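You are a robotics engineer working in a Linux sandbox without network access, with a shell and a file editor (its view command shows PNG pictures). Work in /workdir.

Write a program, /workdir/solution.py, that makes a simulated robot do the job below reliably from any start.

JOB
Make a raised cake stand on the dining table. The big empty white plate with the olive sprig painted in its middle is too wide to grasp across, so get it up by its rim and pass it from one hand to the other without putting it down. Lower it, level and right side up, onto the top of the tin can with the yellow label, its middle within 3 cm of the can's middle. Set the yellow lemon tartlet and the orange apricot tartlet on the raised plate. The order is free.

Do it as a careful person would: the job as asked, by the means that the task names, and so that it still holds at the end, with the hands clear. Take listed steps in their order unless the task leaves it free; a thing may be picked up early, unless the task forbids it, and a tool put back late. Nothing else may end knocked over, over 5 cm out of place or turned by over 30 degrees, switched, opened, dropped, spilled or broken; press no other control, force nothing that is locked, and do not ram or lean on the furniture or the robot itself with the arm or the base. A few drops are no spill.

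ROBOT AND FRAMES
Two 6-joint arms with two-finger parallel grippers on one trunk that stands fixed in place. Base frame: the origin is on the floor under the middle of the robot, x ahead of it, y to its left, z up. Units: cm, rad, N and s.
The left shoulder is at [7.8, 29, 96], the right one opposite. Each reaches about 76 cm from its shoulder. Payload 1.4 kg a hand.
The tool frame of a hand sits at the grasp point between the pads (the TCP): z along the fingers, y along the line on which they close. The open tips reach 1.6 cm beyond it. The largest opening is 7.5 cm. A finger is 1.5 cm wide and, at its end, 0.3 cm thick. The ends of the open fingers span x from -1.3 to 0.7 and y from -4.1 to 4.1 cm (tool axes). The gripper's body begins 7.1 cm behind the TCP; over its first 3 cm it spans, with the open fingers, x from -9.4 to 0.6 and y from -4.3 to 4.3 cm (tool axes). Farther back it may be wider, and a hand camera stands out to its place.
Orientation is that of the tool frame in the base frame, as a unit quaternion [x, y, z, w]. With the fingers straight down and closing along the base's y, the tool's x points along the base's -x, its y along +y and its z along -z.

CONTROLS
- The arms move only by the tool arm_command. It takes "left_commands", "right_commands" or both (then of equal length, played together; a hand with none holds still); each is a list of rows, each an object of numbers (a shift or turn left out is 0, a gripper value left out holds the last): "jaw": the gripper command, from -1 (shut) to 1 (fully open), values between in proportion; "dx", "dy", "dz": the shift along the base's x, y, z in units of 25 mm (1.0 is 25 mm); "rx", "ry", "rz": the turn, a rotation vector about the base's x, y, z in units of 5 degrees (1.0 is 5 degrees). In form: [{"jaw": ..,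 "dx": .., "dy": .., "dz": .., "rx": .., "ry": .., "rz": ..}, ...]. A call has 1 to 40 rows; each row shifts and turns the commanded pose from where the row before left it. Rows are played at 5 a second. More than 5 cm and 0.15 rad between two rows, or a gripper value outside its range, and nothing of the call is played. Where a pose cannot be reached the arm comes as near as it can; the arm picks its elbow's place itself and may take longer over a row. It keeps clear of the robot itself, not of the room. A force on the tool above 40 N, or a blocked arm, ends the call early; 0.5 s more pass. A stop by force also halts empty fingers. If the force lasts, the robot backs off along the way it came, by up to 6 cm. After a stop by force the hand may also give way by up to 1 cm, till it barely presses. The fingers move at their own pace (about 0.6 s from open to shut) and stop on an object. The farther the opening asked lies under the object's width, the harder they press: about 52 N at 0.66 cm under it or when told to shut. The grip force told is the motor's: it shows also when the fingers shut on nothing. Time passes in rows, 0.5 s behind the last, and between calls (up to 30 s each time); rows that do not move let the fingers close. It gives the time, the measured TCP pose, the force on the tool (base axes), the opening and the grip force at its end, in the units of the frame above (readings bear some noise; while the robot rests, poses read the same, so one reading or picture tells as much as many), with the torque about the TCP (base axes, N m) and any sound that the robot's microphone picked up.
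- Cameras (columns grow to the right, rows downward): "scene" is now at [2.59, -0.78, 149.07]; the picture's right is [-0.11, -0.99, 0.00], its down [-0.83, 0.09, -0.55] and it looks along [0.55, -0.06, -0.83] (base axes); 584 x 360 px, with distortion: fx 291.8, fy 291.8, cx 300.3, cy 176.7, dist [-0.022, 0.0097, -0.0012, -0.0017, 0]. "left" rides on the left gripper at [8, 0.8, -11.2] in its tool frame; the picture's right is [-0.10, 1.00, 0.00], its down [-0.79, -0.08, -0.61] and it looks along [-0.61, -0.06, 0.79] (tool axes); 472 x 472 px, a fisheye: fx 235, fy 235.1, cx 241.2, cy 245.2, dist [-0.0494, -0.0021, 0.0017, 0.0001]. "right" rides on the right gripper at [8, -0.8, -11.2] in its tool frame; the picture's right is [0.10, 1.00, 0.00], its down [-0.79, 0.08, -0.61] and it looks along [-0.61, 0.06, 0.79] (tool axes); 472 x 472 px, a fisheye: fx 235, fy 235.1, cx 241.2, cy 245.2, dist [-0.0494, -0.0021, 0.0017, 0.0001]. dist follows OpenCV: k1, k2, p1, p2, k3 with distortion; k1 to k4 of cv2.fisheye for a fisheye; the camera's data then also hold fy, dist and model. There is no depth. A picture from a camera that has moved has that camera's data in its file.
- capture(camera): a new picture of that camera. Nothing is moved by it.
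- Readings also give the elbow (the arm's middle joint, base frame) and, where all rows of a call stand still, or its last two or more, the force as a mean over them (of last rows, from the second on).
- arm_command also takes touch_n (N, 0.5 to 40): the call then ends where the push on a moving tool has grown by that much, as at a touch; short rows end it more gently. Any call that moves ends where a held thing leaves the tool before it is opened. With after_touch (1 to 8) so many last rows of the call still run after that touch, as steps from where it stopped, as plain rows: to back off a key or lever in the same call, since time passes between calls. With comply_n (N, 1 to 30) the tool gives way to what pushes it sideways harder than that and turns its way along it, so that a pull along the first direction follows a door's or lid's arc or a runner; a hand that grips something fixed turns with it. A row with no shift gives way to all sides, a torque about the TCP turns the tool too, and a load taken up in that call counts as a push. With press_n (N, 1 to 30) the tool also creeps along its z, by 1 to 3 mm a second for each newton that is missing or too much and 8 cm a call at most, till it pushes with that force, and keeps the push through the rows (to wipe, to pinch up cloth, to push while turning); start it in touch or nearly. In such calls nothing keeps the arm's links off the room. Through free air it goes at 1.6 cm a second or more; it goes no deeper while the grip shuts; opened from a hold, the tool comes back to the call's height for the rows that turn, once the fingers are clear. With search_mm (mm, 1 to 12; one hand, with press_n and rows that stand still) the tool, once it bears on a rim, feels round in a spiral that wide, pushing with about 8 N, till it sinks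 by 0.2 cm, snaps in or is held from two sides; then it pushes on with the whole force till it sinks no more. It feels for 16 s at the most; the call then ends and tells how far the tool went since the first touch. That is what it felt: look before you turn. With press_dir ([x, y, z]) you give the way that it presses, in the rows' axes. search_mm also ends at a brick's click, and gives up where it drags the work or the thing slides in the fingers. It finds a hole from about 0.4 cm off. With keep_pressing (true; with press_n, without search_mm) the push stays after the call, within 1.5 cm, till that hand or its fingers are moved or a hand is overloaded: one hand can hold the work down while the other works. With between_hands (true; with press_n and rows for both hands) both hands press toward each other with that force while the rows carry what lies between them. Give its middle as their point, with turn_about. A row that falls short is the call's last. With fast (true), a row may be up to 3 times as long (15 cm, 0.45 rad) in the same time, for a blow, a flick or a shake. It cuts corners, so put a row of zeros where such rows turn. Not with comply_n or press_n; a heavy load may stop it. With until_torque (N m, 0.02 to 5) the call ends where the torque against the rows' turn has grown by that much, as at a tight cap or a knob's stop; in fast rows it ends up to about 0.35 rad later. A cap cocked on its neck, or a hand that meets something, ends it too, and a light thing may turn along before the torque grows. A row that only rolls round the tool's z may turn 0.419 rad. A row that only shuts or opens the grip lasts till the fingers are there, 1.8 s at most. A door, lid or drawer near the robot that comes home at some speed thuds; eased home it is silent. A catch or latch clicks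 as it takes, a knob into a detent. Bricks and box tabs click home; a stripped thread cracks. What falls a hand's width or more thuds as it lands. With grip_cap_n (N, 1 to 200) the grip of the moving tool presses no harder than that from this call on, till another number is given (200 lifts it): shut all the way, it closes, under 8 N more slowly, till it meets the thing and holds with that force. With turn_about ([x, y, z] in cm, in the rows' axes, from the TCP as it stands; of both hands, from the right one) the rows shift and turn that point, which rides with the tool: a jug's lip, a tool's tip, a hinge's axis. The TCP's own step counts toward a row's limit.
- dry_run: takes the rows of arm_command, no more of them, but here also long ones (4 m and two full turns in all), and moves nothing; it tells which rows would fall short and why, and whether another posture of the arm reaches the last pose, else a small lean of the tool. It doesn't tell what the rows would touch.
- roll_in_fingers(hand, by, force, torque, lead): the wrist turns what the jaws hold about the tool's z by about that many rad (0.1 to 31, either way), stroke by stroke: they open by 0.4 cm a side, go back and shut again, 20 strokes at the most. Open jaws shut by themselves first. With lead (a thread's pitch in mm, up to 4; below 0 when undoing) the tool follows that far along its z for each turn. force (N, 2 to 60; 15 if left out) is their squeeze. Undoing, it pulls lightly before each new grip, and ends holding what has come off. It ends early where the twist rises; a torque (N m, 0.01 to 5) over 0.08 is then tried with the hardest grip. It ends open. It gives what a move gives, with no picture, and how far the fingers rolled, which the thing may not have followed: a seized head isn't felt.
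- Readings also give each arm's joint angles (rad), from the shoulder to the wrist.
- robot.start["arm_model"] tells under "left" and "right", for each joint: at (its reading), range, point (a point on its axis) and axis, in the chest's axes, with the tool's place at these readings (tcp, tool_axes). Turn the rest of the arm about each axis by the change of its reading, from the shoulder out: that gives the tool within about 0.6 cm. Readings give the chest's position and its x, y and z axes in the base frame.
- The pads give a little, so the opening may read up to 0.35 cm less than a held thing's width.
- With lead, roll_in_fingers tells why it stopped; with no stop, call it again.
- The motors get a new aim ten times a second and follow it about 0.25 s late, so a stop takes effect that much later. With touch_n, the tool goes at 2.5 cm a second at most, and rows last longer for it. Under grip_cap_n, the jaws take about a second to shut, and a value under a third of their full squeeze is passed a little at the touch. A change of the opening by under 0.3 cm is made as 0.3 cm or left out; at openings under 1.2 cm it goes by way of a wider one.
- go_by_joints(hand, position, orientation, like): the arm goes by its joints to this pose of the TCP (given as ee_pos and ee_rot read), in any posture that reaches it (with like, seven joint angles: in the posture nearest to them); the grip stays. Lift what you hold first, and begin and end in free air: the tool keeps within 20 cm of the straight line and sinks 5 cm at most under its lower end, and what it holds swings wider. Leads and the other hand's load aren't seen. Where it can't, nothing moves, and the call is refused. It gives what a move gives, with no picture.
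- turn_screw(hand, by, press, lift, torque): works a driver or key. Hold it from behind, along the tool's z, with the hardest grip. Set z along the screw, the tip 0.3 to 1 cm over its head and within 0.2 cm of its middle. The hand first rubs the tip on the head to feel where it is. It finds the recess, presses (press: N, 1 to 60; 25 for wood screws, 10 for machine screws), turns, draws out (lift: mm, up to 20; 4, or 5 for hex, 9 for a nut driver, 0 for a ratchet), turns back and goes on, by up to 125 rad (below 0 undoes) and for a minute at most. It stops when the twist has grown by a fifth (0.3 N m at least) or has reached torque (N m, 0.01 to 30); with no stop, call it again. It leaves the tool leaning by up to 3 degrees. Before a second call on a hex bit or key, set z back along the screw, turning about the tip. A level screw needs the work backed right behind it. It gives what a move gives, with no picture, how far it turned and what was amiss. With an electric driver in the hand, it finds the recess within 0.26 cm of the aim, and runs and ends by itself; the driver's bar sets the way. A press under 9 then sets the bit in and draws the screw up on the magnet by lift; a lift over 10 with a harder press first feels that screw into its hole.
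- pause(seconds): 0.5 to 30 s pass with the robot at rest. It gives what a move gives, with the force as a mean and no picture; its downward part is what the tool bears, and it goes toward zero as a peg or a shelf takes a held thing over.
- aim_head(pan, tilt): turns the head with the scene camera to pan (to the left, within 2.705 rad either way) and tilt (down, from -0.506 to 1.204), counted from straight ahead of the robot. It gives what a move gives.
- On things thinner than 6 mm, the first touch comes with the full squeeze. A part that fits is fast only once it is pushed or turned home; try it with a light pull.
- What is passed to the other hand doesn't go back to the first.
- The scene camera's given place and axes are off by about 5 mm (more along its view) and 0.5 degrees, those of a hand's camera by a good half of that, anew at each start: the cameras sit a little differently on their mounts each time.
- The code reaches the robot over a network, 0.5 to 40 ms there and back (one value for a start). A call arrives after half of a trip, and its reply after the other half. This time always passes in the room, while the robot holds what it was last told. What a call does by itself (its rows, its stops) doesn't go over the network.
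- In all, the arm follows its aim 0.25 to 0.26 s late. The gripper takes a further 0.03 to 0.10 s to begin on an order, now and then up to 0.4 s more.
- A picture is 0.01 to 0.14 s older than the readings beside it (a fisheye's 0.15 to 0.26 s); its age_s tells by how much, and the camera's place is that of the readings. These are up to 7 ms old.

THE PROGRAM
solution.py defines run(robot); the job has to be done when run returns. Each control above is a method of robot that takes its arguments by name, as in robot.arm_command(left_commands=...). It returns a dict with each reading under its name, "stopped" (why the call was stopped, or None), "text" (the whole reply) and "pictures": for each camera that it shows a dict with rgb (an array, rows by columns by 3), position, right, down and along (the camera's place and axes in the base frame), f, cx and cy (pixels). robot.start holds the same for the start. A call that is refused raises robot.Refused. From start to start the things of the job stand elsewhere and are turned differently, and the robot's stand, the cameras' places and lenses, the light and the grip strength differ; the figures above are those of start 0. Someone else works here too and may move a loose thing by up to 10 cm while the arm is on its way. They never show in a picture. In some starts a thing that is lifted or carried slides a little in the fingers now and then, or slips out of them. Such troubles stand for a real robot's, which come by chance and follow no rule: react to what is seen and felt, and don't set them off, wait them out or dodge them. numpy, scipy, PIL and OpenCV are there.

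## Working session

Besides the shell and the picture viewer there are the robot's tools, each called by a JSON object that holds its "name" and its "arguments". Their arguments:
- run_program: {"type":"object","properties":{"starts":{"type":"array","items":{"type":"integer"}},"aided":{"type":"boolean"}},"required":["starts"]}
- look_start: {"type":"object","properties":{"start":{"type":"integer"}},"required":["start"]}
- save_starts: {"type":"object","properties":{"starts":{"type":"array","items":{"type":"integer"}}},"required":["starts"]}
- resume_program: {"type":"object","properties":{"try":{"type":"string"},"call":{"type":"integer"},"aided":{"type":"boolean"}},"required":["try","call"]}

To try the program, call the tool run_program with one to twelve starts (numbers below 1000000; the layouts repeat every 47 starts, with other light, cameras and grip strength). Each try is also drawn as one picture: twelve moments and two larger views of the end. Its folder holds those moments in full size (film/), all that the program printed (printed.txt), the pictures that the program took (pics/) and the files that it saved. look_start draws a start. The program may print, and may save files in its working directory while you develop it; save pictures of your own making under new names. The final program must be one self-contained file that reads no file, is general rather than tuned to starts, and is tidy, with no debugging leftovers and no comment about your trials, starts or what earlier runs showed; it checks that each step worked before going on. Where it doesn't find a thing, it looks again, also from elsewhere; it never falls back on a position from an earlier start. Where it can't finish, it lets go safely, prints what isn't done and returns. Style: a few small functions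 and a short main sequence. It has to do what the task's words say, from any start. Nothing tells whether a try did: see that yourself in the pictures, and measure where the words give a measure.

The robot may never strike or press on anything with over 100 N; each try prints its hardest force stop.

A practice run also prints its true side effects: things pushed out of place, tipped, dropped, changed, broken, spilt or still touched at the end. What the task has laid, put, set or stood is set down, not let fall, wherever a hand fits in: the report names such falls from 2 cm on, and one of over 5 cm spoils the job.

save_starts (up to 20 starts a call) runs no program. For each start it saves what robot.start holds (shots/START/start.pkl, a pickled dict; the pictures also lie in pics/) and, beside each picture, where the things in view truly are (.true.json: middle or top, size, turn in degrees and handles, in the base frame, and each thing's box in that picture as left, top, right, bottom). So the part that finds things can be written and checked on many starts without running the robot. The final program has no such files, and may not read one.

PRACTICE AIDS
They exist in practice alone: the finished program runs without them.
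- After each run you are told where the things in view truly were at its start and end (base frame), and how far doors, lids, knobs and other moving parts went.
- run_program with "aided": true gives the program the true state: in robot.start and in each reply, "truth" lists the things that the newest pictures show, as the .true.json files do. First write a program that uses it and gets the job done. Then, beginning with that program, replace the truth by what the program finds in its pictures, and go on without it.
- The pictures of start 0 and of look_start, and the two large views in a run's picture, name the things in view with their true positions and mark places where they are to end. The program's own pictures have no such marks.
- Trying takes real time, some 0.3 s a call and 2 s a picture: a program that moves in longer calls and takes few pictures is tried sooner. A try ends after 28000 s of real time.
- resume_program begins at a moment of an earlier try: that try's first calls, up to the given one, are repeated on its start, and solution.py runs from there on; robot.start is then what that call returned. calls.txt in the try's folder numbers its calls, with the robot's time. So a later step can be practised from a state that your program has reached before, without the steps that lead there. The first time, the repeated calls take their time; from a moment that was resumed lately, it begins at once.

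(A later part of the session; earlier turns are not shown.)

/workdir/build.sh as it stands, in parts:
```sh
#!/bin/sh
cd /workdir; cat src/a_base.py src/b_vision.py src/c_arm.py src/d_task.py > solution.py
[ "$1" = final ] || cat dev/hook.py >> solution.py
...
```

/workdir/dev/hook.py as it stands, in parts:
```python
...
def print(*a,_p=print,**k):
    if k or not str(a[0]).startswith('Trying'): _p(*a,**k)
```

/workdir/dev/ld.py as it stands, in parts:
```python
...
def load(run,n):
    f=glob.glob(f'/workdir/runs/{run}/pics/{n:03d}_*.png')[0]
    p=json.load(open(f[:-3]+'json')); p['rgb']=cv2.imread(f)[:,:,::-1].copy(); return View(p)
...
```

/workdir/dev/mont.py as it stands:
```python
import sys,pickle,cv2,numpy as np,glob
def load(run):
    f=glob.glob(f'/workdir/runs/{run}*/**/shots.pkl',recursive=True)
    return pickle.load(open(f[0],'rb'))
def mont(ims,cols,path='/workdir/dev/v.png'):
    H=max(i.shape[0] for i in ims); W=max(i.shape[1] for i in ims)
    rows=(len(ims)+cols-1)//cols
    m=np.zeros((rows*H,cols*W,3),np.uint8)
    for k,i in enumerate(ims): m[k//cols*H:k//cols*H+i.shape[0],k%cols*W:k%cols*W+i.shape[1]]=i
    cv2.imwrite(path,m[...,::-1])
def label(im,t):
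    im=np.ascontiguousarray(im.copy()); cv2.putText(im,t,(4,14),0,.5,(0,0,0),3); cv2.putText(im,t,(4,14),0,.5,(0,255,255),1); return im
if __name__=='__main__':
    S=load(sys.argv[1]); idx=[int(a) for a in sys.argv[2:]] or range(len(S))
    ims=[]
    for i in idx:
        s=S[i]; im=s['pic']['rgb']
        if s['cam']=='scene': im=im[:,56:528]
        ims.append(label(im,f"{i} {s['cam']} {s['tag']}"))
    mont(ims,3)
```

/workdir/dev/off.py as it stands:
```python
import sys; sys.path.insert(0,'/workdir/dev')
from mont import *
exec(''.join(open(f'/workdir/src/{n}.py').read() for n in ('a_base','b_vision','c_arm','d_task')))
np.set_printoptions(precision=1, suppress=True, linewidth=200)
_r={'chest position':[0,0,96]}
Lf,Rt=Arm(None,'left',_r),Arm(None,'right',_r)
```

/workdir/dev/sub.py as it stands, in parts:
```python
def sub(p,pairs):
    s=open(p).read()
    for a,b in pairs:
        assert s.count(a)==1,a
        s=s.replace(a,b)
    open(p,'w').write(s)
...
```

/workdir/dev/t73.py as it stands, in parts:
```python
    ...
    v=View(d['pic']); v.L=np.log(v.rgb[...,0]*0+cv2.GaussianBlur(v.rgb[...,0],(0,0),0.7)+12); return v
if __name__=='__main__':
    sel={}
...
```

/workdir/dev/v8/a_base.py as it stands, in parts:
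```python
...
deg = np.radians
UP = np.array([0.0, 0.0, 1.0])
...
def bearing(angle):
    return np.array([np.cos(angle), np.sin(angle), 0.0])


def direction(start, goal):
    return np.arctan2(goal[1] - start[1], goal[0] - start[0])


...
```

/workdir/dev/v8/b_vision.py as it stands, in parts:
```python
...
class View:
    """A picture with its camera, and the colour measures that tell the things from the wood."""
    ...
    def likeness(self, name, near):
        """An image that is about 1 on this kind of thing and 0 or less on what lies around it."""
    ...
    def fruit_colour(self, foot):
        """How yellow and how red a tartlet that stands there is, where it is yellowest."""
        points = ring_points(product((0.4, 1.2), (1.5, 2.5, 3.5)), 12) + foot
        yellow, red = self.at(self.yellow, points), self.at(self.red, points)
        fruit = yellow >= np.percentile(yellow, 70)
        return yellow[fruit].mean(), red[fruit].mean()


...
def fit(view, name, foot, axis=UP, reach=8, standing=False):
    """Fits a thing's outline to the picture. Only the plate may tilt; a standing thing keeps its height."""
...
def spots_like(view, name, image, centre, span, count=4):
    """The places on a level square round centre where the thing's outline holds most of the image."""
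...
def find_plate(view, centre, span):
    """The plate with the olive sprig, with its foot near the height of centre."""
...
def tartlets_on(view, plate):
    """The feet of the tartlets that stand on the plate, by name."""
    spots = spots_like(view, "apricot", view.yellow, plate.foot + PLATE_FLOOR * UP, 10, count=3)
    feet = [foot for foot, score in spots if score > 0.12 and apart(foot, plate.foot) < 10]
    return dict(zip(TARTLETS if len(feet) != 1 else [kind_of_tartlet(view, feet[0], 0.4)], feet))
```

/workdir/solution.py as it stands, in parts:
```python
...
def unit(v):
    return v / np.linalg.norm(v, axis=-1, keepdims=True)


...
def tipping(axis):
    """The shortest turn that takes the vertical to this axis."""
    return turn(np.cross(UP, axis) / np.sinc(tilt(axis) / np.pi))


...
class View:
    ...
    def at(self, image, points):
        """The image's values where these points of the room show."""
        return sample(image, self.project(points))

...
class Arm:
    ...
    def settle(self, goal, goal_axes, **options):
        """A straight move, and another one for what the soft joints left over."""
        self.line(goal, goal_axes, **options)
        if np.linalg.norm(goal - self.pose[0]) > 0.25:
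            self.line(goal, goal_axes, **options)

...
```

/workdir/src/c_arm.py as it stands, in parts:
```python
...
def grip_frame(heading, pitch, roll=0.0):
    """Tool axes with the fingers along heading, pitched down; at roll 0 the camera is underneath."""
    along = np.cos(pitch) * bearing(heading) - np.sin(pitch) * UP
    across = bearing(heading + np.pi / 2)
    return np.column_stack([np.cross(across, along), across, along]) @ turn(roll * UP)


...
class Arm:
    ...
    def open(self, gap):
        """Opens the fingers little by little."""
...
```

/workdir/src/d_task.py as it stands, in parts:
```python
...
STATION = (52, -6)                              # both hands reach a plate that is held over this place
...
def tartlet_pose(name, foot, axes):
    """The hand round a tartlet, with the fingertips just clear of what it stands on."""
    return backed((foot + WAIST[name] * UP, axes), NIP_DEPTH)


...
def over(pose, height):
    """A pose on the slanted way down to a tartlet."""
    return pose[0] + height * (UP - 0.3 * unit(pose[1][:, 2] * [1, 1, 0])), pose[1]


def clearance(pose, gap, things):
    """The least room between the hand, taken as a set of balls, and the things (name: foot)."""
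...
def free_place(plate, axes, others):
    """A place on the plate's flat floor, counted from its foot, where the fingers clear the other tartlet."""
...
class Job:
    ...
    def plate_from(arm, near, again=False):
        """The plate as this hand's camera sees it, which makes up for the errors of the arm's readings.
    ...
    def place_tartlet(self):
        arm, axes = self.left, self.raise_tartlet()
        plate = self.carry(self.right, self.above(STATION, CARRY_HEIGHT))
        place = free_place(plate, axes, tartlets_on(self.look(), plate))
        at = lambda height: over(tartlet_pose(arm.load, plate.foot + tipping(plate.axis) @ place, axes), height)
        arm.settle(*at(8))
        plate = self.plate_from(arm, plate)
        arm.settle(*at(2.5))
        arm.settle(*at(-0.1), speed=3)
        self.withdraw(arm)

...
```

{"name": "run_program", "arguments": {"starts": [3001,3002,3003,3004,3005,3006,3007,3008,3009,3010,3011,3012]}}

```text
start 3001: the program ran to its end; ended at 251 s after 165 calls; force stops 0; side effects: none; picture: runs/079_start3001/film.png
truly, at the start (base frame, cm): dinner plate middle [55.6, -32.2, 77.4], turned -132.0 degrees; can of fruit middle [77.6, -9.2, 82.2], turned 126.0 degrees; lemon tartlet middle [51.0, 5.1, 78.1], turned -102.0 degrees; apricot tartlet middle [75.3, 19.0, 78.8], turned 164.0 degrees
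truly, at the end (base frame, cm): dinner plate middle [77.7, -8.7, 88.9], turned -80.0 degrees; can of fruit middle [77.6, -9.2, 82.2], turned 126.0 degrees; lemon tartlet middle [75.1, -5.1, 90.5], turned -74.0 degrees; apricot tartlet middle [79.9, -14.9, 91.3], turned 162.0 degrees
Trying again: the plate is not where the left hand expects it
Trying again: the plate is not where the left hand expects it
Done.

start 3002: the program ran to its end; ended at 219 s after 143 calls; force stops 0; side effects: none; picture: runs/079_start3002/film.png
truly, at the start (base frame, cm): dinner plate middle [49.3, -39.5, 77.4], turned 24.0 degrees; can of fruit middle [66.6, -12.7, 82.2], turned -28.0 degrees; lemon tartlet middle [49.6, 16.2, 78.1], turned -175.0 degrees; apricot tartlet middle [68.1, 22.8, 78.8], turned 54.0 degrees
truly, at the end (base frame, cm): dinner plate middle [66.4, -12.7, 88.9], turned 62.0 degrees; can of fruit middle [66.6, -12.7, 82.2], turned -28.0 degrees; lemon tartlet middle [66.9, -8.5, 90.5], turned 174.0 degrees; apricot tartlet middle [62.2, -14.4, 91.2], turned 32.0 degrees
Done.

start 3003: the program ran to its end; ended at 266 s after 186 calls; force stops 0; side effects: none; picture: runs/079_start3003/film.png
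truly, at the start (base frame, cm): dinner plate middle [54.1, -41.0, 77.4], turned -24.0 degrees; can of fruit middle [68.5, 0.4, 82.2], turned 88.0 degrees; lemon tartlet middle [52.3, 11.0, 78.1], turned 115.0 degrees; apricot tartlet middle [58.2, 24.0, 78.8], turned 71.0 degrees
truly, at the end (base frame, cm): dinner plate middle [68.4, 0.2, 88.9], turned 16.0 degrees; can of fruit middle [68.5, 0.4, 82.2], turned 88.0 degrees; lemon tartlet middle [69.4, 4.5, 90.5], turned 111.0 degrees; apricot tartlet middle [64.7, -1.3, 91.2], turned 43.0 degrees
Trying again: the lemon tartlet is not where it was
Done.

start 3004: the program ran to its end; ended at 219 s after 147 calls; force stops 0; side effects: none; picture: runs/079_start3004/film.png
truly, at the start (base frame, cm): dinner plate middle [52.1, -28.5, 77.4], turned -21.0 degrees; can of fruit middle [65.8, -4.2, 82.2], turned 111.0 degrees; lemon tartlet middle [53.4, -0.5, 78.1], turned -74.0 degrees; apricot tartlet middle [60.2, 21.2, 78.8], turned -179.0 degrees
truly, at the end (base frame, cm): dinner plate middle [65.7, -4.0, 88.9], turned -7.0 degrees; can of fruit middle [65.8, -4.2, 82.2], turned 111.0 degrees; lemon tartlet middle [66.1, 0.1, 90.5], turned -84.0 degrees; apricot tartlet middle [61.5, -7.0, 91.2], turned 153.0 degrees
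Done.

start 3005: the program ran to its end; ended at 222 s after 149 calls; force stops 0; side effects: none; picture: runs/079_start3005/film.png
truly, at the start (base frame, cm): dinner plate middle [53.1, -32.4, 77.4], turned -172.0 degrees; can of fruit middle [67.2, 7.3, 82.2], turned -150.0 degrees; lemon tartlet middle [49.4, 17.8, 78.1], turned -122.0 degrees; apricot tartlet middle [65.5, 24.5, 78.8], turned 53.0 degrees
truly, at the end (base frame, cm): dinner plate middle [67.0, 7.4, 88.9], turned -126.0 degrees; can of fruit middle [67.2, 7.3, 82.2], turned -150.0 degrees; lemon tartlet middle [65.8, 11.8, 90.5], turned -113.0 degrees; apricot tartlet middle [63.3, 4.6, 91.2], turned 46.0 degrees
Done.

start 3006: the program ran to its end; ended at 230 s after 150 calls; force stops 0; side effects: none; picture: runs/079_start3006/film.png
truly, at the start (base frame, cm): dinner plate middle [47.5, -46.6, 77.4], turned -95.0 degrees; can of fruit middle [71.6, -2.8, 82.2], turned -164.0 degrees; lemon tartlet middle [49.3, 6.3, 78.1], turned 18.0 degrees; apricot tartlet middle [67.0, 22.3, 78.8], turned 162.0 degrees
truly, at the end (base frame, cm): dinner plate middle [71.0, -2.8, 88.9], turned -50.0 degrees; can of fruit middle [71.6, -2.8, 82.2], turned -164.0 degrees; lemon tartlet middle [69.7, 1.4, 90.5], turned 33.0 degrees; apricot tartlet middle [67.8, -6.7, 91.2], turned 154.0 degrees
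Done.

start 3007: the program ran to its end; ended at 260 s after 178 calls; force stops 0; side effects: none; picture: runs/079_start3007/film.png
truly, at the start (base frame, cm): dinner plate middle [55.1, -26.8, 77.4], turned -157.0 degrees; can of fruit middle [75.0, -9.8, 82.2], turned -81.0 degrees; lemon tartlet middle [50.4, 17.2, 78.1], turned 101.0 degrees; apricot tartlet middle [64.6, 12.1, 78.8], turned -166.0 degrees
truly, at the end (base frame, cm): dinner plate middle [74.5, -9.4, 88.9], turned -121.0 degrees; can of fruit middle [75.0, -9.8, 82.2], turned -81.0 degrees; lemon tartlet middle [74.2, -4.6, 90.5], turned 98.0 degrees; apricot tartlet middle [71.1, -11.3, 91.2], turned -164.0 degrees
Trying again: the lemon tartlet is not where it was
Done.

start 3008: the program ran to its end; ended at 233 s after 156 calls; force stops 0; side effects: none; picture: runs/079_start3008/film.png
truly, at the start (base frame, cm): dinner plate middle [52.2, -34.7, 77.4], turned -82.0 degrees; can of fruit middle [62.4, -13.1, 82.2], turned 16.0 degrees; lemon tartlet middle [47.2, 20.0, 78.1], turned -136.0 degrees; apricot tartlet middle [70.9, 23.1, 78.8], turned -57.0 degrees
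truly, at the end (base frame, cm): dinner plate middle [61.9, -13.3, 88.9], turned -59.0 degrees; can of fruit middle [62.4, -13.1, 82.2], turned 16.0 degrees; lemon tartlet middle [63.7, -9.5, 90.5], turned -165.0 degrees; apricot tartlet middle [57.4, -13.5, 91.2], turned -96.0 degrees
Trying again: the apricot tartlet is not where it was
Done.

start 3009: the program ran to its end; ended at 226 s after 153 calls; force stops 0; side effects: none; picture: runs/079_start3009/film.png
truly, at the start (base frame, cm): dinner plate middle [53.4, -36.4, 77.4], turned -7.0 degrees; can of fruit middle [74.0, 1.9, 82.2], turned 41.0 degrees; lemon tartlet middle [53.4, -3.2, 78.1], turned 130.0 degrees; apricot tartlet middle [59.8, 18.6, 78.8], turned 121.0 degrees
truly, at the end (base frame, cm): dinner plate middle [74.1, 2.2, 88.9], turned 33.0 degrees; can of fruit middle [74.0, 1.9, 82.2], turned 41.0 degrees; lemon tartlet middle [73.3, 6.9, 90.5], turned 144.0 degrees; apricot tartlet middle [69.8, 0.3, 91.2], turned 111.0 degrees
Done.

start 3010: the program ran to its end; ended at 241 s after 168 calls; force stops 0; side effects: none; picture: runs/079_start3010/film.png
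truly, at the start (base frame, cm): dinner plate middle [54.5, -32.6, 77.4], turned 150.0 degrees; can of fruit middle [64.5, -7.2, 82.2], turned -56.0 degrees; lemon tartlet middle [48.9, 5.2, 78.1], turned -108.0 degrees; apricot tartlet middle [71.3, 18.5, 78.8], turned -79.0 degrees
truly, at the end (base frame, cm): dinner plate middle [64.1, -7.3, 88.9], turned 167.0 degrees; can of fruit middle [64.5, -7.2, 82.2], turned -56.0 degrees; lemon tartlet middle [66.3, -3.3, 90.5], turned -122.0 degrees; apricot tartlet middle [60.0, -7.6, 91.2], turned -114.0 degrees
Done.

start 3011: the program ran to its end; ended at 249 s after 162 calls; force stops 0; side effects: none; picture: runs/079_start3011/film.png
truly, at the start (base frame, cm): dinner plate middle [53.9, -34.8, 77.4], turned 21.0 degrees; can of fruit middle [76.2, 4.2, 82.2], turned 69.0 degrees; lemon tartlet middle [62.3, 8.6, 78.1], turned 84.0 degrees; apricot tartlet middle [70.7, 19.4, 78.8], turned 123.0 degrees
truly, at the end (base frame, cm): dinner plate middle [76.2, 4.3, 88.9], turned 58.0 degrees; can of fruit middle [76.2, 4.2, 82.2], turned 69.0 degrees; lemon tartlet middle [76.2, 8.9, 90.5], turned 96.0 degrees; apricot tartlet middle [73.6, 1.9, 91.2], turned 115.0 degrees
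Trying again: the lemon tartlet is not where it was
Done.

start 3012: the program ran to its end; ended at 216 s after 145 calls; force stops 0; side effects: none; picture: runs/079_start3012/film.png
truly, at the start (base frame, cm): dinner plate middle [45.5, -30.9, 77.4], turned 106.0 degrees; can of fruit middle [66.9, 8.1, 82.2], turned 65.0 degrees; lemon tartlet middle [45.8, 20.9, 78.1], turned -80.0 degrees; apricot tartlet middle [56.6, 15.4, 78.8], turned -53.0 degrees
truly, at the end (base frame, cm): dinner plate middle [67.0, 8.3, 88.9], turned 145.0 degrees; can of fruit middle [66.9, 8.1, 82.2], turned 65.0 degrees; lemon tartlet middle [64.9, 12.8, 90.5], turned -70.0 degrees; apricot tartlet middle [63.5, 5.3, 91.2], turned -37.0 degrees
Done.
```

View /workdir/runs/079_start3001/film.png

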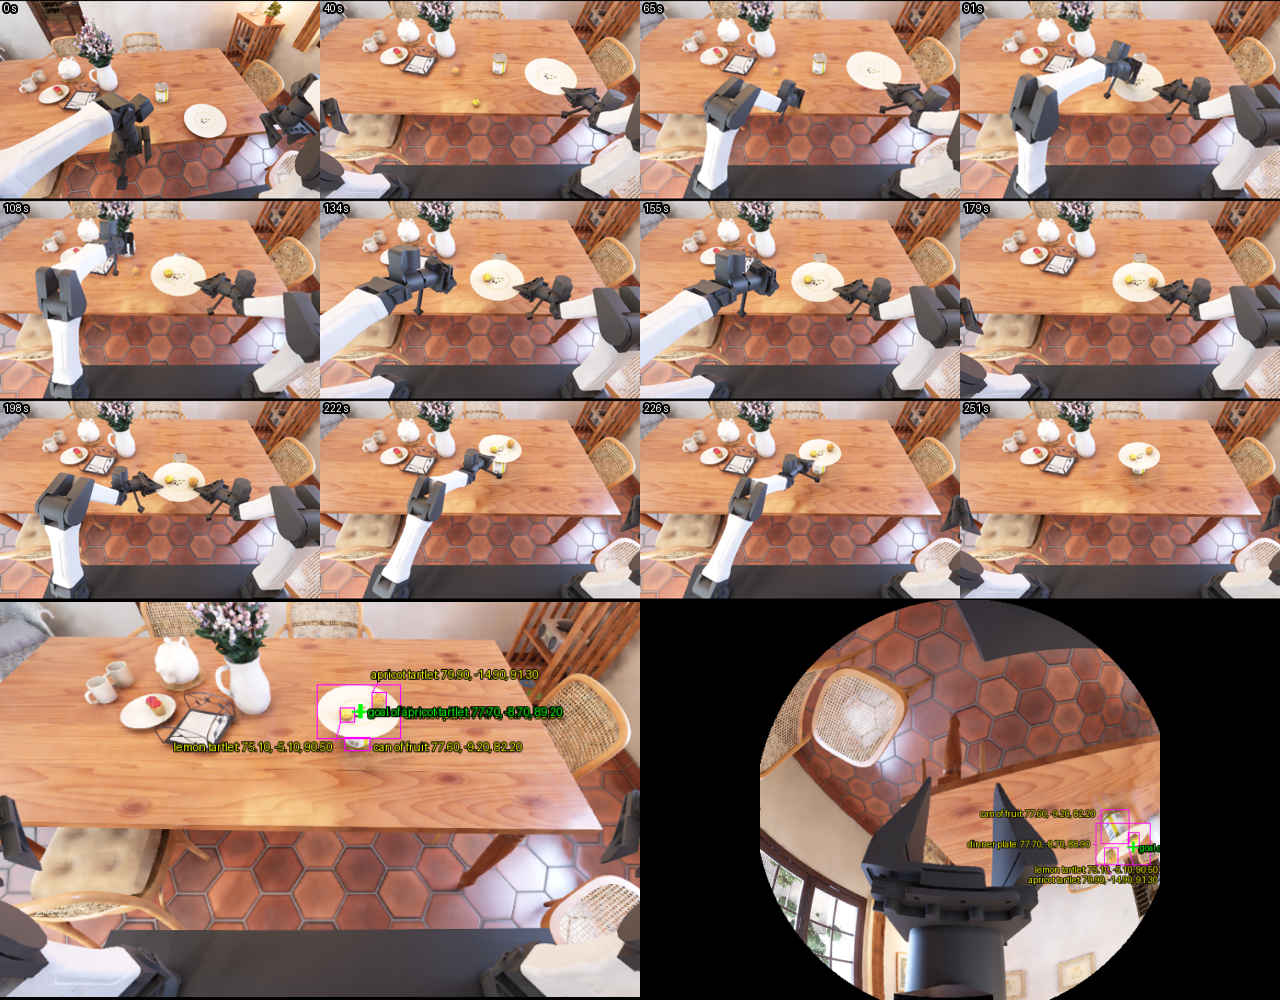

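```bash
cd /workdir/runs/079_start3001; cat printed.txt; ls pics | grep left.png | tr '\n' ' '; sed -n '95,128p' calls.txt | tr '\n' ';'
```

```text
Trying again: the plate is not where the left hand expects it
Trying again: the plate is not where the left hand expects it
Done.
000_left.png 001_left.png 042_left.png 046_left.png 068_left.png 089_left.png 093_left.png 115_left.png 123_left.png 131_left.png 145_left.png 148_left.png 150_left.png 175_left.png 177_left.png 95 135.3 s arm_command;96 135.3 s capture;97 135.4 s capture;98 138.8 s arm_command;99 139.9 s arm_command;100 139.9 s capture;101 142.3 s pause;102 145.0 s arm_command;103 145.0 s capture;104 145.1 s capture;105 148.4 s arm_command;106 149.6 s arm_command;107 149.6 s capture;108 151.9 s pause;109 154.7 s arm_command;110 154.7 s capture;111 154.8 s capture;112 158.1 s arm_command;113 159.2 s arm_command;114 159.2 s capture;115 162.1 s arm_command;116 163.2 s arm_command;117 165.3 s arm_command;118 167.1 s arm_command;119 169.0 s arm_command;120 171.1 s arm_command;121 178.8 s arm_command;122 178.8 s capture;123 178.9 s capture;124 179.1 s capture;125 186.5 s arm_command;126 186.5 s capture;127 189.0 s arm_command;128 189.0 s capture;
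```

```bash
cd /workdir/dev && cat > t80.py <<'EOF'
from off import *
import json
d='/workdir/runs/079_start3001/pics/'
def pic(n):
    j=json.load(open(d+n+'.json')); j=j.get('camera',j); j['rgb']=cv2.imread(d+n+'.png')[...,::-1].copy(); return j
ims=[label(pic(n+'_left')['rgb'],n) for n in ('068','115','131')]
mont(ims,3)
import os
sc=[f[:-4] for f in sorted(os.listdir(d)) if f.endswith('scene.png') and 105<int(f[:3])<131]
for n in sc:
    v=View(pic(n)); pl=find_plate(v,np.array([52,-6,94.]),6); T=tartlets_on(v,pl); h=direction(Lf.base,STATION)
    print(n,pl.foot,{k:x-pl.foot for k,x in T.items()},[free_place(pl,grip_frame(h,deg(p)),T) for p in (32,44)])
for p in (32,38,44):
  print([(a,round(float(clearance((pl.foot+4.4*bearing(h+deg(a))+3.2*UP,grip_frame(h,deg(p))),5.8,T)),1)) for a in (110,-135,135,-110,80,-80,180,0)])
EOF
python3 t80.py
```

```text
107_scene [52.  -5.5 98.3] {'lemon': array([-1.2,  4.4,  0.8])} [array([-2.1, -3.9,  0.8]), array([-3.7, -2.3,  0.8])]
109_scene [51.7 -5.5 95.7] {'lemon': array([-1.2,  4.4,  0.8])} [array([-2.1, -3.9,  0.8]), array([-3.7, -2.3,  0.8])]
111_scene [51.9 -6.  94.1] {'lemon': array([-1.2,  4.4,  0.8])} [array([-2.1, -3.9,  0.8]), array([-3.7, -2.3,  0.8])]
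112_scene [51.9 -6.  94.1] {'lemon': array([-1.2,  4.4,  0.8])} [array([-2.1, -3.9,  0.8]), array([-3.7, -2.3,  0.8])]
119_scene [51.9 -6.  94.1] {'lemon': array([-1.2,  4.4,  0.8])} [array([-2.1, -3.9,  0.8]), array([-3.7, -2.3,  0.8])]
120_scene [51.9 -6.  94.1] {'lemon': array([-1.2,  4.4,  0.8])} [array([-2.1, -3.9,  0.8]), array([-3.7, -2.3,  0.8])]
127_scene [51.9 -6.  94.1] {'lemon': array([-1.2,  4.4,  0.8])} [array([-2.1, -3.9,  0.8]), array([-3.7, -2.3,  0.8])]
128_scene [51.9 -6.  94.1] {'lemon': array([-1.2,  4.4,  0.8])} [array([-2.1, -3.9,  0.8]), array([-3.7, -2.3,  0.8])]
[(110, -0.4), (-135, -0.4), (135, 0.4), (-110, 0.4), (80, 0.6), (-80, 1.3), (180, -0.9), (0, 1.9)]
[(110, -0.3), (-135, -0.3), (135, 0.4), (-110, 0.5), (80, 0.8), (-80, 1.7), (180, -0.9), (0, 2.5)]
[(110, -0.1), (-135, -0.2), (135, 0.4), (-110, 0.6), (80, 1.0), (-80, 1.8), (180, -0.9), (0, 3.0)]
```

View /workdir/dev/v.png

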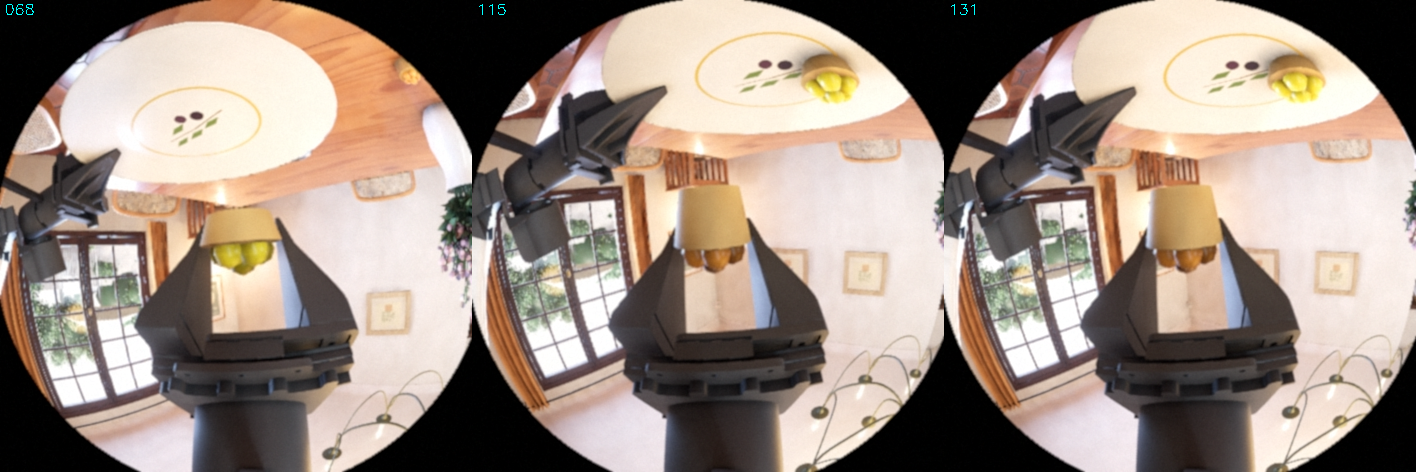

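```bash
cd /workdir && PYTHONPATH=dev python3 - <<'EOF'
from sub import *
sub('src/d_task.py',[('''        at = lambda height: over(tartlet_pose(arm.load, plate.foot + tipping(plate.axis) @ place, axes), height)
        arm.settle(*at(8))
        plate = self.plate_from(arm, plate)
        arm.settle(*at(2.5))
        arm.settle(*at(-0.1), speed=3)
''','''        near_side = plate.foot - 5 * unit(axes[:, 2] * [1, 1, 0])       # from over it, the whole plate shows
        arm.settle(*over(tartlet_pose(arm.load, near_side, axes), 9))
        plate = self.plate_from(arm, plate)
        set_down = tartlet_pose(arm.load, plate.foot + tipping(plate.axis) @ place, axes)
        arm.settle(*over(set_down, 3))
        arm.settle(*over(set_down, -0.1), speed=3)
''')])
EOF
./build.sh final; mkdir -p dev/v9; cp src/*.py dev/v9/; awk 'length>120' solution.py; python3 -c "print([(s,s%47) for s in (3001,3013,3024,3035,3048)])"
```

```text
[(3001, 40), (3013, 5), (3024, 16), (3035, 27), (3048, 40)]
```

{"name": "run_program", "arguments": {"starts": [3048,3013,3014,3015,3016,3017,3018,3019,3020,3021,3022,3023]}}

```text
start 3048: the program ran to its end; ended at 230 s after 150 calls; force stops 0; side effects: none; picture: runs/080_start3048/film.png
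truly, at the start (base frame, cm): dinner plate middle [55.6, -32.2, 77.4], turned -132.0 degrees; can of fruit middle [77.6, -9.2, 82.2], turned 126.0 degrees; lemon tartlet middle [51.0, 5.1, 78.1], turned -102.0 degrees; apricot tartlet middle [75.3, 19.0, 78.8], turned 164.0 degrees
truly, at the end (base frame, cm): dinner plate middle [77.1, -9.1, 88.9], turned -80.0 degrees; can of fruit middle [77.6, -9.2, 82.2], turned 126.0 degrees; lemon tartlet middle [74.5, -5.1, 90.5], turned -75.0 degrees; apricot tartlet middle [73.0, -12.5, 91.2], turned 164.0 degrees
Done.

start 3013: the program ran to its end; ended at 209 s after 140 calls; force stops 0; side effects: none; picture: runs/080_start3013/film.png
truly, at the start (base frame, cm): dinner plate middle [54.3, -29.2, 77.4], turned 113.0 degrees; can of fruit middle [56.7, 6.5, 82.2], turned -158.0 degrees; lemon tartlet middle [48.4, 24.1, 78.1], turned -100.0 degrees; apricot tartlet middle [56.5, 24.8, 78.8], turned 5.0 degrees
truly, at the end (base frame, cm): dinner plate middle [56.3, 6.6, 88.9], turned 152.0 degrees; can of fruit middle [56.7, 6.5, 82.2], turned -158.0 degrees; lemon tartlet middle [55.5, 10.9, 90.5], turned -102.0 degrees; apricot tartlet middle [52.8, 4.0, 91.2], turned 3.0 degrees
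Done.

start 3014: the program ran to its end; ended at 225 s after 148 calls; force stops 0; side effects: none; picture: runs/080_start3014/film.png
truly, at the start (base frame, cm): dinner plate middle [62.3, -15.7, 77.4], turned 53.0 degrees; can of fruit middle [71.0, 10.1, 82.2], turned -70.0 degrees; lemon tartlet middle [40.4, 11.3, 78.1], turned 85.0 degrees; apricot tartlet middle [45.0, 26.5, 78.8], turned 27.0 degrees; wire napkin holder middle [34.3, 54.8, 81.1], turned -149.0 degrees
truly, at the end (base frame, cm): dinner plate middle [70.4, 10.0, 88.9], turned 95.0 degrees; can of fruit middle [71.0, 10.1, 82.2], turned -70.0 degrees; lemon tartlet middle [68.5, 13.3, 90.5], turned 107.0 degrees; apricot tartlet middle [69.3, 5.1, 91.2], turned 29.0 degrees; wire napkin holder middle [34.3, 54.8, 81.1], turned -149.0 degrees; white napkin middle [34.3, 54.8, 77.8], its own corners [[37.0, 65.3, 77.7], [36.4, 65.0, 77.8], [36.8, 64.7, 77.9], [37.0, 64.6, 78.0]], 27% lying open; strawberry tartlet middle [28.6, 72.5, 80.0], turned -135.0 degrees; flower bunch middle [56.1, 52.7, 101.9], turned -135.0 degrees; flower jug middle [53.4, 52.9, 86.6], turned 175.0 degrees; cake plate middle [25.8, 75.3, 77.6], turned -135.0 degrees; raspberry tartlet middle [29.0, 77.9, 79.4], turned -135.0 degrees
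Done.

start 3015: the program ran to its end; ended at 324 s after 202 calls; force stops 0; side effects: none; picture: runs/080_start3015/film.png
truly, at the start (base frame, cm): dinner plate middle [54.1, -23.9, 77.4], turned 87.0 degrees; can of fruit middle [74.9, -4.2, 82.2], turned -173.0 degrees; lemon tartlet middle [54.9, 26.6, 78.1], turned 5.0 degrees; apricot tartlet middle [70.8, 17.3, 78.8], turned -46.0 degrees
truly, at the end (base frame, cm): dinner plate middle [74.3, -4.2, 88.9], turned 111.0 degrees; can of fruit middle [74.9, -4.2, 82.2], turned -173.0 degrees; lemon tartlet middle [74.4, 0.8, 90.5], turned -17.0 degrees; apricot tartlet middle [70.8, 17.3, 78.8], turned -46.0 degrees
Trying again: the fingers get no hold on the lemon tartlet
Trying again: the apricot tartlet is not where it was
Trying again: the apricot tartlet is not where it was
Trying again: the apricot tartlet is not to be seen
Trying again: the apricot tartlet is not where it was
Trying again: the apricot tartlet is not where it was
Not done: the apricot tartlet is not on the raised plate

start 3016: the program ran to its end; ended at 214 s after 138 calls; force stops 0; side effects: none; picture: runs/080_start3016/film.png
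truly, at the start (base frame, cm): dinner plate middle [53.0, -37.2, 77.4], turned 78.0 degrees; can of fruit middle [59.4, -7.2, 82.2], turned -124.0 degrees; lemon tartlet middle [59.8, 20.3, 78.1], turned 28.0 degrees; apricot tartlet middle [68.3, 17.5, 78.8], turned -19.0 degrees
truly, at the end (base frame, cm): dinner plate middle [59.4, -7.2, 88.9], turned 109.0 degrees; can of fruit middle [59.4, -7.2, 82.2], turned -124.0 degrees; lemon tartlet middle [60.4, -2.8, 90.5], turned 8.0 degrees; apricot tartlet middle [55.0, -8.1, 91.2], turned -45.0 degrees
Done.

start 3017: the program ran to its end; ended at 230 s after 148 calls; force stops 0; side effects: none; picture: runs/080_start3017/film.png
truly, at the start (base frame, cm): dinner plate middle [52.8, -37.1, 77.4], turned 176.0 degrees; can of fruit middle [60.0, -15.5, 82.2], turned 46.0 degrees; lemon tartlet middle [63.6, 1.5, 78.1], turned 36.0 degrees; apricot tartlet middle [62.5, 10.7, 78.8], turned 143.0 degrees
truly, at the end (base frame, cm): dinner plate middle [60.3, -15.2, 88.9], turned -164.0 degrees; can of fruit middle [60.0, -15.5, 82.2], turned 46.0 degrees; lemon tartlet middle [60.8, -10.8, 90.5], turned 5.0 degrees; apricot tartlet middle [55.9, -16.4, 91.2], turned 127.0 degrees
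Done.

start 3018: the program ran to its end; ended at 222 s after 146 calls; force stops 0; side effects: none; picture: runs/080_start3018/film.png
truly, at the start (base frame, cm): dinner plate middle [61.9, -16.9, 77.4], turned -103.0 degrees; can of fruit middle [59.2, 12.3, 82.2], turned -96.0 degrees; lemon tartlet middle [59.5, 26.1, 78.1], turned 89.0 degrees; apricot tartlet middle [71.7, 21.2, 78.8], turned 49.0 degrees
truly, at the end (base frame, cm): dinner plate middle [59.1, 12.3, 88.9], turned -82.0 degrees; can of fruit middle [59.2, 12.3, 82.2], turned -96.0 degrees; lemon tartlet middle [57.7, 16.2, 90.5], turned 106.0 degrees; apricot tartlet middle [55.4, 9.1, 91.2], turned 62.0 degrees
Done.

start 3019: the program ran to its end; ended at 229 s after 155 calls; force stops 0; side effects: none; picture: runs/080_start3019/film.png
truly, at the start (base frame, cm): dinner plate middle [53.5, -24.1, 77.4], turned -85.0 degrees; can of fruit middle [75.7, 4.0, 82.2], turned 128.0 degrees; lemon tartlet middle [53.5, 26.0, 78.1], turned 88.0 degrees; apricot tartlet middle [64.1, 5.4, 78.8], turned 95.0 degrees
truly, at the end (base frame, cm): dinner plate middle [75.4, 3.8, 88.9], turned -43.0 degrees; can of fruit middle [75.7, 4.0, 82.2], turned 128.0 degrees; lemon tartlet middle [74.5, 7.8, 90.5], turned 84.0 degrees; apricot tartlet middle [71.7, 1.0, 91.2], turned 111.0 degrees
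Done.

start 3020: the program ran to its end; ended at 263 s after 187 calls; force stops 0; side effects: none; picture: runs/080_start3020/film.png
truly, at the start (base frame, cm): dinner plate middle [53.7, -33.1, 77.4], turned 164.0 degrees; can of fruit middle [79.5, -12.0, 82.2], turned -172.0 degrees; lemon tartlet middle [49.6, 11.7, 78.1], turned 35.0 degrees; apricot tartlet middle [71.5, 9.8, 78.8], turned 26.0 degrees
truly, at the end (base frame, cm): dinner plate middle [78.9, -12.1, 88.9], turned -127.0 degrees; can of fruit middle [79.5, -12.0, 82.2], turned -172.0 degrees; lemon tartlet middle [76.5, -8.7, 90.5], turned 66.0 degrees; apricot tartlet middle [78.3, -17.1, 91.2], turned 51.0 degrees
Done.

start 3021: the program ran to its end; ended at 264 s after 188 calls; force stops 0; side effects: none; picture: runs/080_start3021/film.png
truly, at the start (base frame, cm): dinner plate middle [58.1, -44.4, 77.4], turned 82.0 degrees; can of fruit middle [61.3, -13.5, 82.2], turned -25.0 degrees; lemon tartlet middle [47.7, 5.4, 78.1], turned -37.0 degrees; apricot tartlet middle [58.2, 11.9, 78.8], turned -166.0 degrees
truly, at the end (base frame, cm): dinner plate middle [61.4, -13.5, 88.9], turned 109.0 degrees; can of fruit middle [61.3, -13.5, 82.2], turned -25.0 degrees; lemon tartlet middle [63.0, -9.7, 90.5], turned -50.0 degrees; apricot tartlet middle [57.2, -14.0, 91.2], turned 172.0 degrees
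Done.

start 3022: the program ran to its end; ended at 234 s after 153 calls; force stops 0; side effects: none; picture: runs/080_start3022/film.png
truly, at the start (base frame, cm): dinner plate middle [62.7, -37.8, 77.4], turned 171.0 degrees; can of fruit middle [72.5, -12.1, 82.2], turned -53.0 degrees; lemon tartlet middle [51.4, 5.4, 78.1], turned 80.0 degrees; apricot tartlet middle [72.4, 23.6, 78.8], turned -107.0 degrees
truly, at the end (base frame, cm): dinner plate middle [72.0, -12.1, 88.9], turned -136.0 degrees; can of fruit middle [72.5, -12.1, 82.2], turned -53.0 degrees; lemon tartlet middle [71.3, -7.8, 90.5], turned 99.0 degrees; apricot tartlet middle [69.3, -14.6, 91.2], turned -109.0 degrees
Done.

start 3023: the program ran to its end; ended at 218 s after 146 calls; force stops 0; side effects: none; picture: runs/080_start3023/film.png
truly, at the start (base frame, cm): dinner plate middle [53.8, -31.4, 77.4], turned -166.0 degrees; can of fruit middle [55.1, 0.8, 82.2], turned 89.0 degrees; lemon tartlet middle [58.5, 25.1, 78.1], turned 32.0 degrees; apricot tartlet middle [73.0, 17.8, 78.8], turned -93.0 degrees
truly, at the end (base frame, cm): dinner plate middle [54.9, 0.9, 88.9], turned -140.0 degrees; can of fruit middle [55.1, 0.8, 82.2], turned 89.0 degrees; lemon tartlet middle [55.3, 5.4, 90.5], turned 10.0 degrees; apricot tartlet middle [51.2, -0.8, 91.2], turned -113.0 degrees
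Done.
```

```bash
cd /workdir; ls runs/080_start3015/pics | grep left.png | tr '\n' ' '; cd dev && cat > t81.py <<'EOF'
from off import *
import json,os
d='/workdir/runs/080_start3015/pics/'
def pic(n):
    j=json.load(open(d+n+'.json')); j=j.get('camera',j); j['rgb']=cv2.imread(d+n+'.png')[...,::-1].copy(); return j
names=[f[:-4] for f in sorted(os.listdir(d)) if f.endswith('left.png')]
ims=[]; c=np.array([70.8,17.3,77.])
if __name__=='__main__':
  for n in names[7:14]:
    p=pic(n); v=View(p)
    sp=spots_like(v,'apricot',v.yellow,c,4.8,count=3)
    fs=[fit(v,'apricot',f,reach=15) for f in [c]+[f for f,s in sp[:1]]]
    print(n,[(f,round(float(s),2)) for f,s in sp[:2]],[(e.foot,round(float(e.quality),2),np.round(v.fruit_colour(e.foot),2).tolist()) for e in fs])
    ims.append(label(p['rgb'],n))
  v=View(pic(names[7])); L=np.repeat((np.clip(v.likeness('apricot',c),0,1)*255).astype(np.uint8)[...,None],3,2)
  mont([ims[0],L,ims[2]],3)
EOF
python3 t81.py
```

```text
000_left.png 001_left.png 042_left.png 046_left.png 063_left.png 067_left.png 084_left.png 108_left.png 122_left.png 139_left.png 142_left.png 144_left.png 159_left.png 172_left.png 189_left.png 191_left.png 193_left.png 217_left.png 219_left.png 108_left [(array([72.4, 16.5, 77. ]), 0.39), (array([66. , 13.3, 77. ]), 0.06)] [(array([71.1, 16.9, 76.8]), 0.68, [0.6200000047683716, 0.10999999940395355]), (array([71.1, 16.9, 76.9]), 0.68, [0.6200000047683716, 0.10999999940395355])]
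122_left [(array([72.4, 16.5, 77. ]), 0.39), (array([66. , 13.3, 77. ]), 0.08)] [(array([71.4, 16.8, 76.5]), 0.5, [0.6499999761581421, 0.10000000149011612]), (array([80.9, 14.3, 70.2]), 0.47, [0.6499999761581421, 0.09000000357627869])]
139_left [(array([71.6, 17.3, 77. ]), 0.3), (array([66.8, 13.3, 77. ]), 0.06)] [(array([73.2, 16.9, 74.8]), 0.47, [0.6000000238418579, 0.03999999910593033]), (array([91.9,  9.3, 61.7]), 0.62, [0.6100000143051147, 0.05999999865889549])]
142_left [(array([74.8, 18.1, 77. ]), 0.32), (array([66.8, 12.5, 77. ]), 0.04)] [(array([77.9, 19. , 74.5]), 0.62, [0.5799999833106995, 0.03999999910593033]), (array([101.1,  22.9,  63.3]), 0.68, [0.5699999928474426, 0.03999999910593033])]
144_left [(array([71.6, 18.9, 77. ]), 0.3), (array([66. , 14.1, 77. ]), 0.05)] [(array([105.4,  10.7,  56.9]), 0.65, [0.5799999833106995, 0.14000000059604645]), (array([105.4,  10.8,  56.9]), 0.65, [0.5799999833106995, 0.14000000059604645])]
159_left [(array([72.4, 16.5, 77. ]), 0.39), (array([66. , 13.3, 77. ]), 0.04)] [(array([71.1, 16.9, 76.8]), 0.75, [0.6299999952316284, 0.11999999731779099]), (array([71.1, 16.9, 76.8]), 0.75, [0.6299999952316284, 0.11999999731779099])]
172_left [(array([72.4, 16.5, 77. ]), 0.39), (array([66. , 12.5, 77. ]), 0.03)] [(array([71.1, 16.9, 76.9]), 0.78, [0.6000000238418579, 0.1599999964237213]), (array([71.1, 16.9, 76.9]), 0.78, [0.6000000238418579, 0.1599999964237213])]
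```

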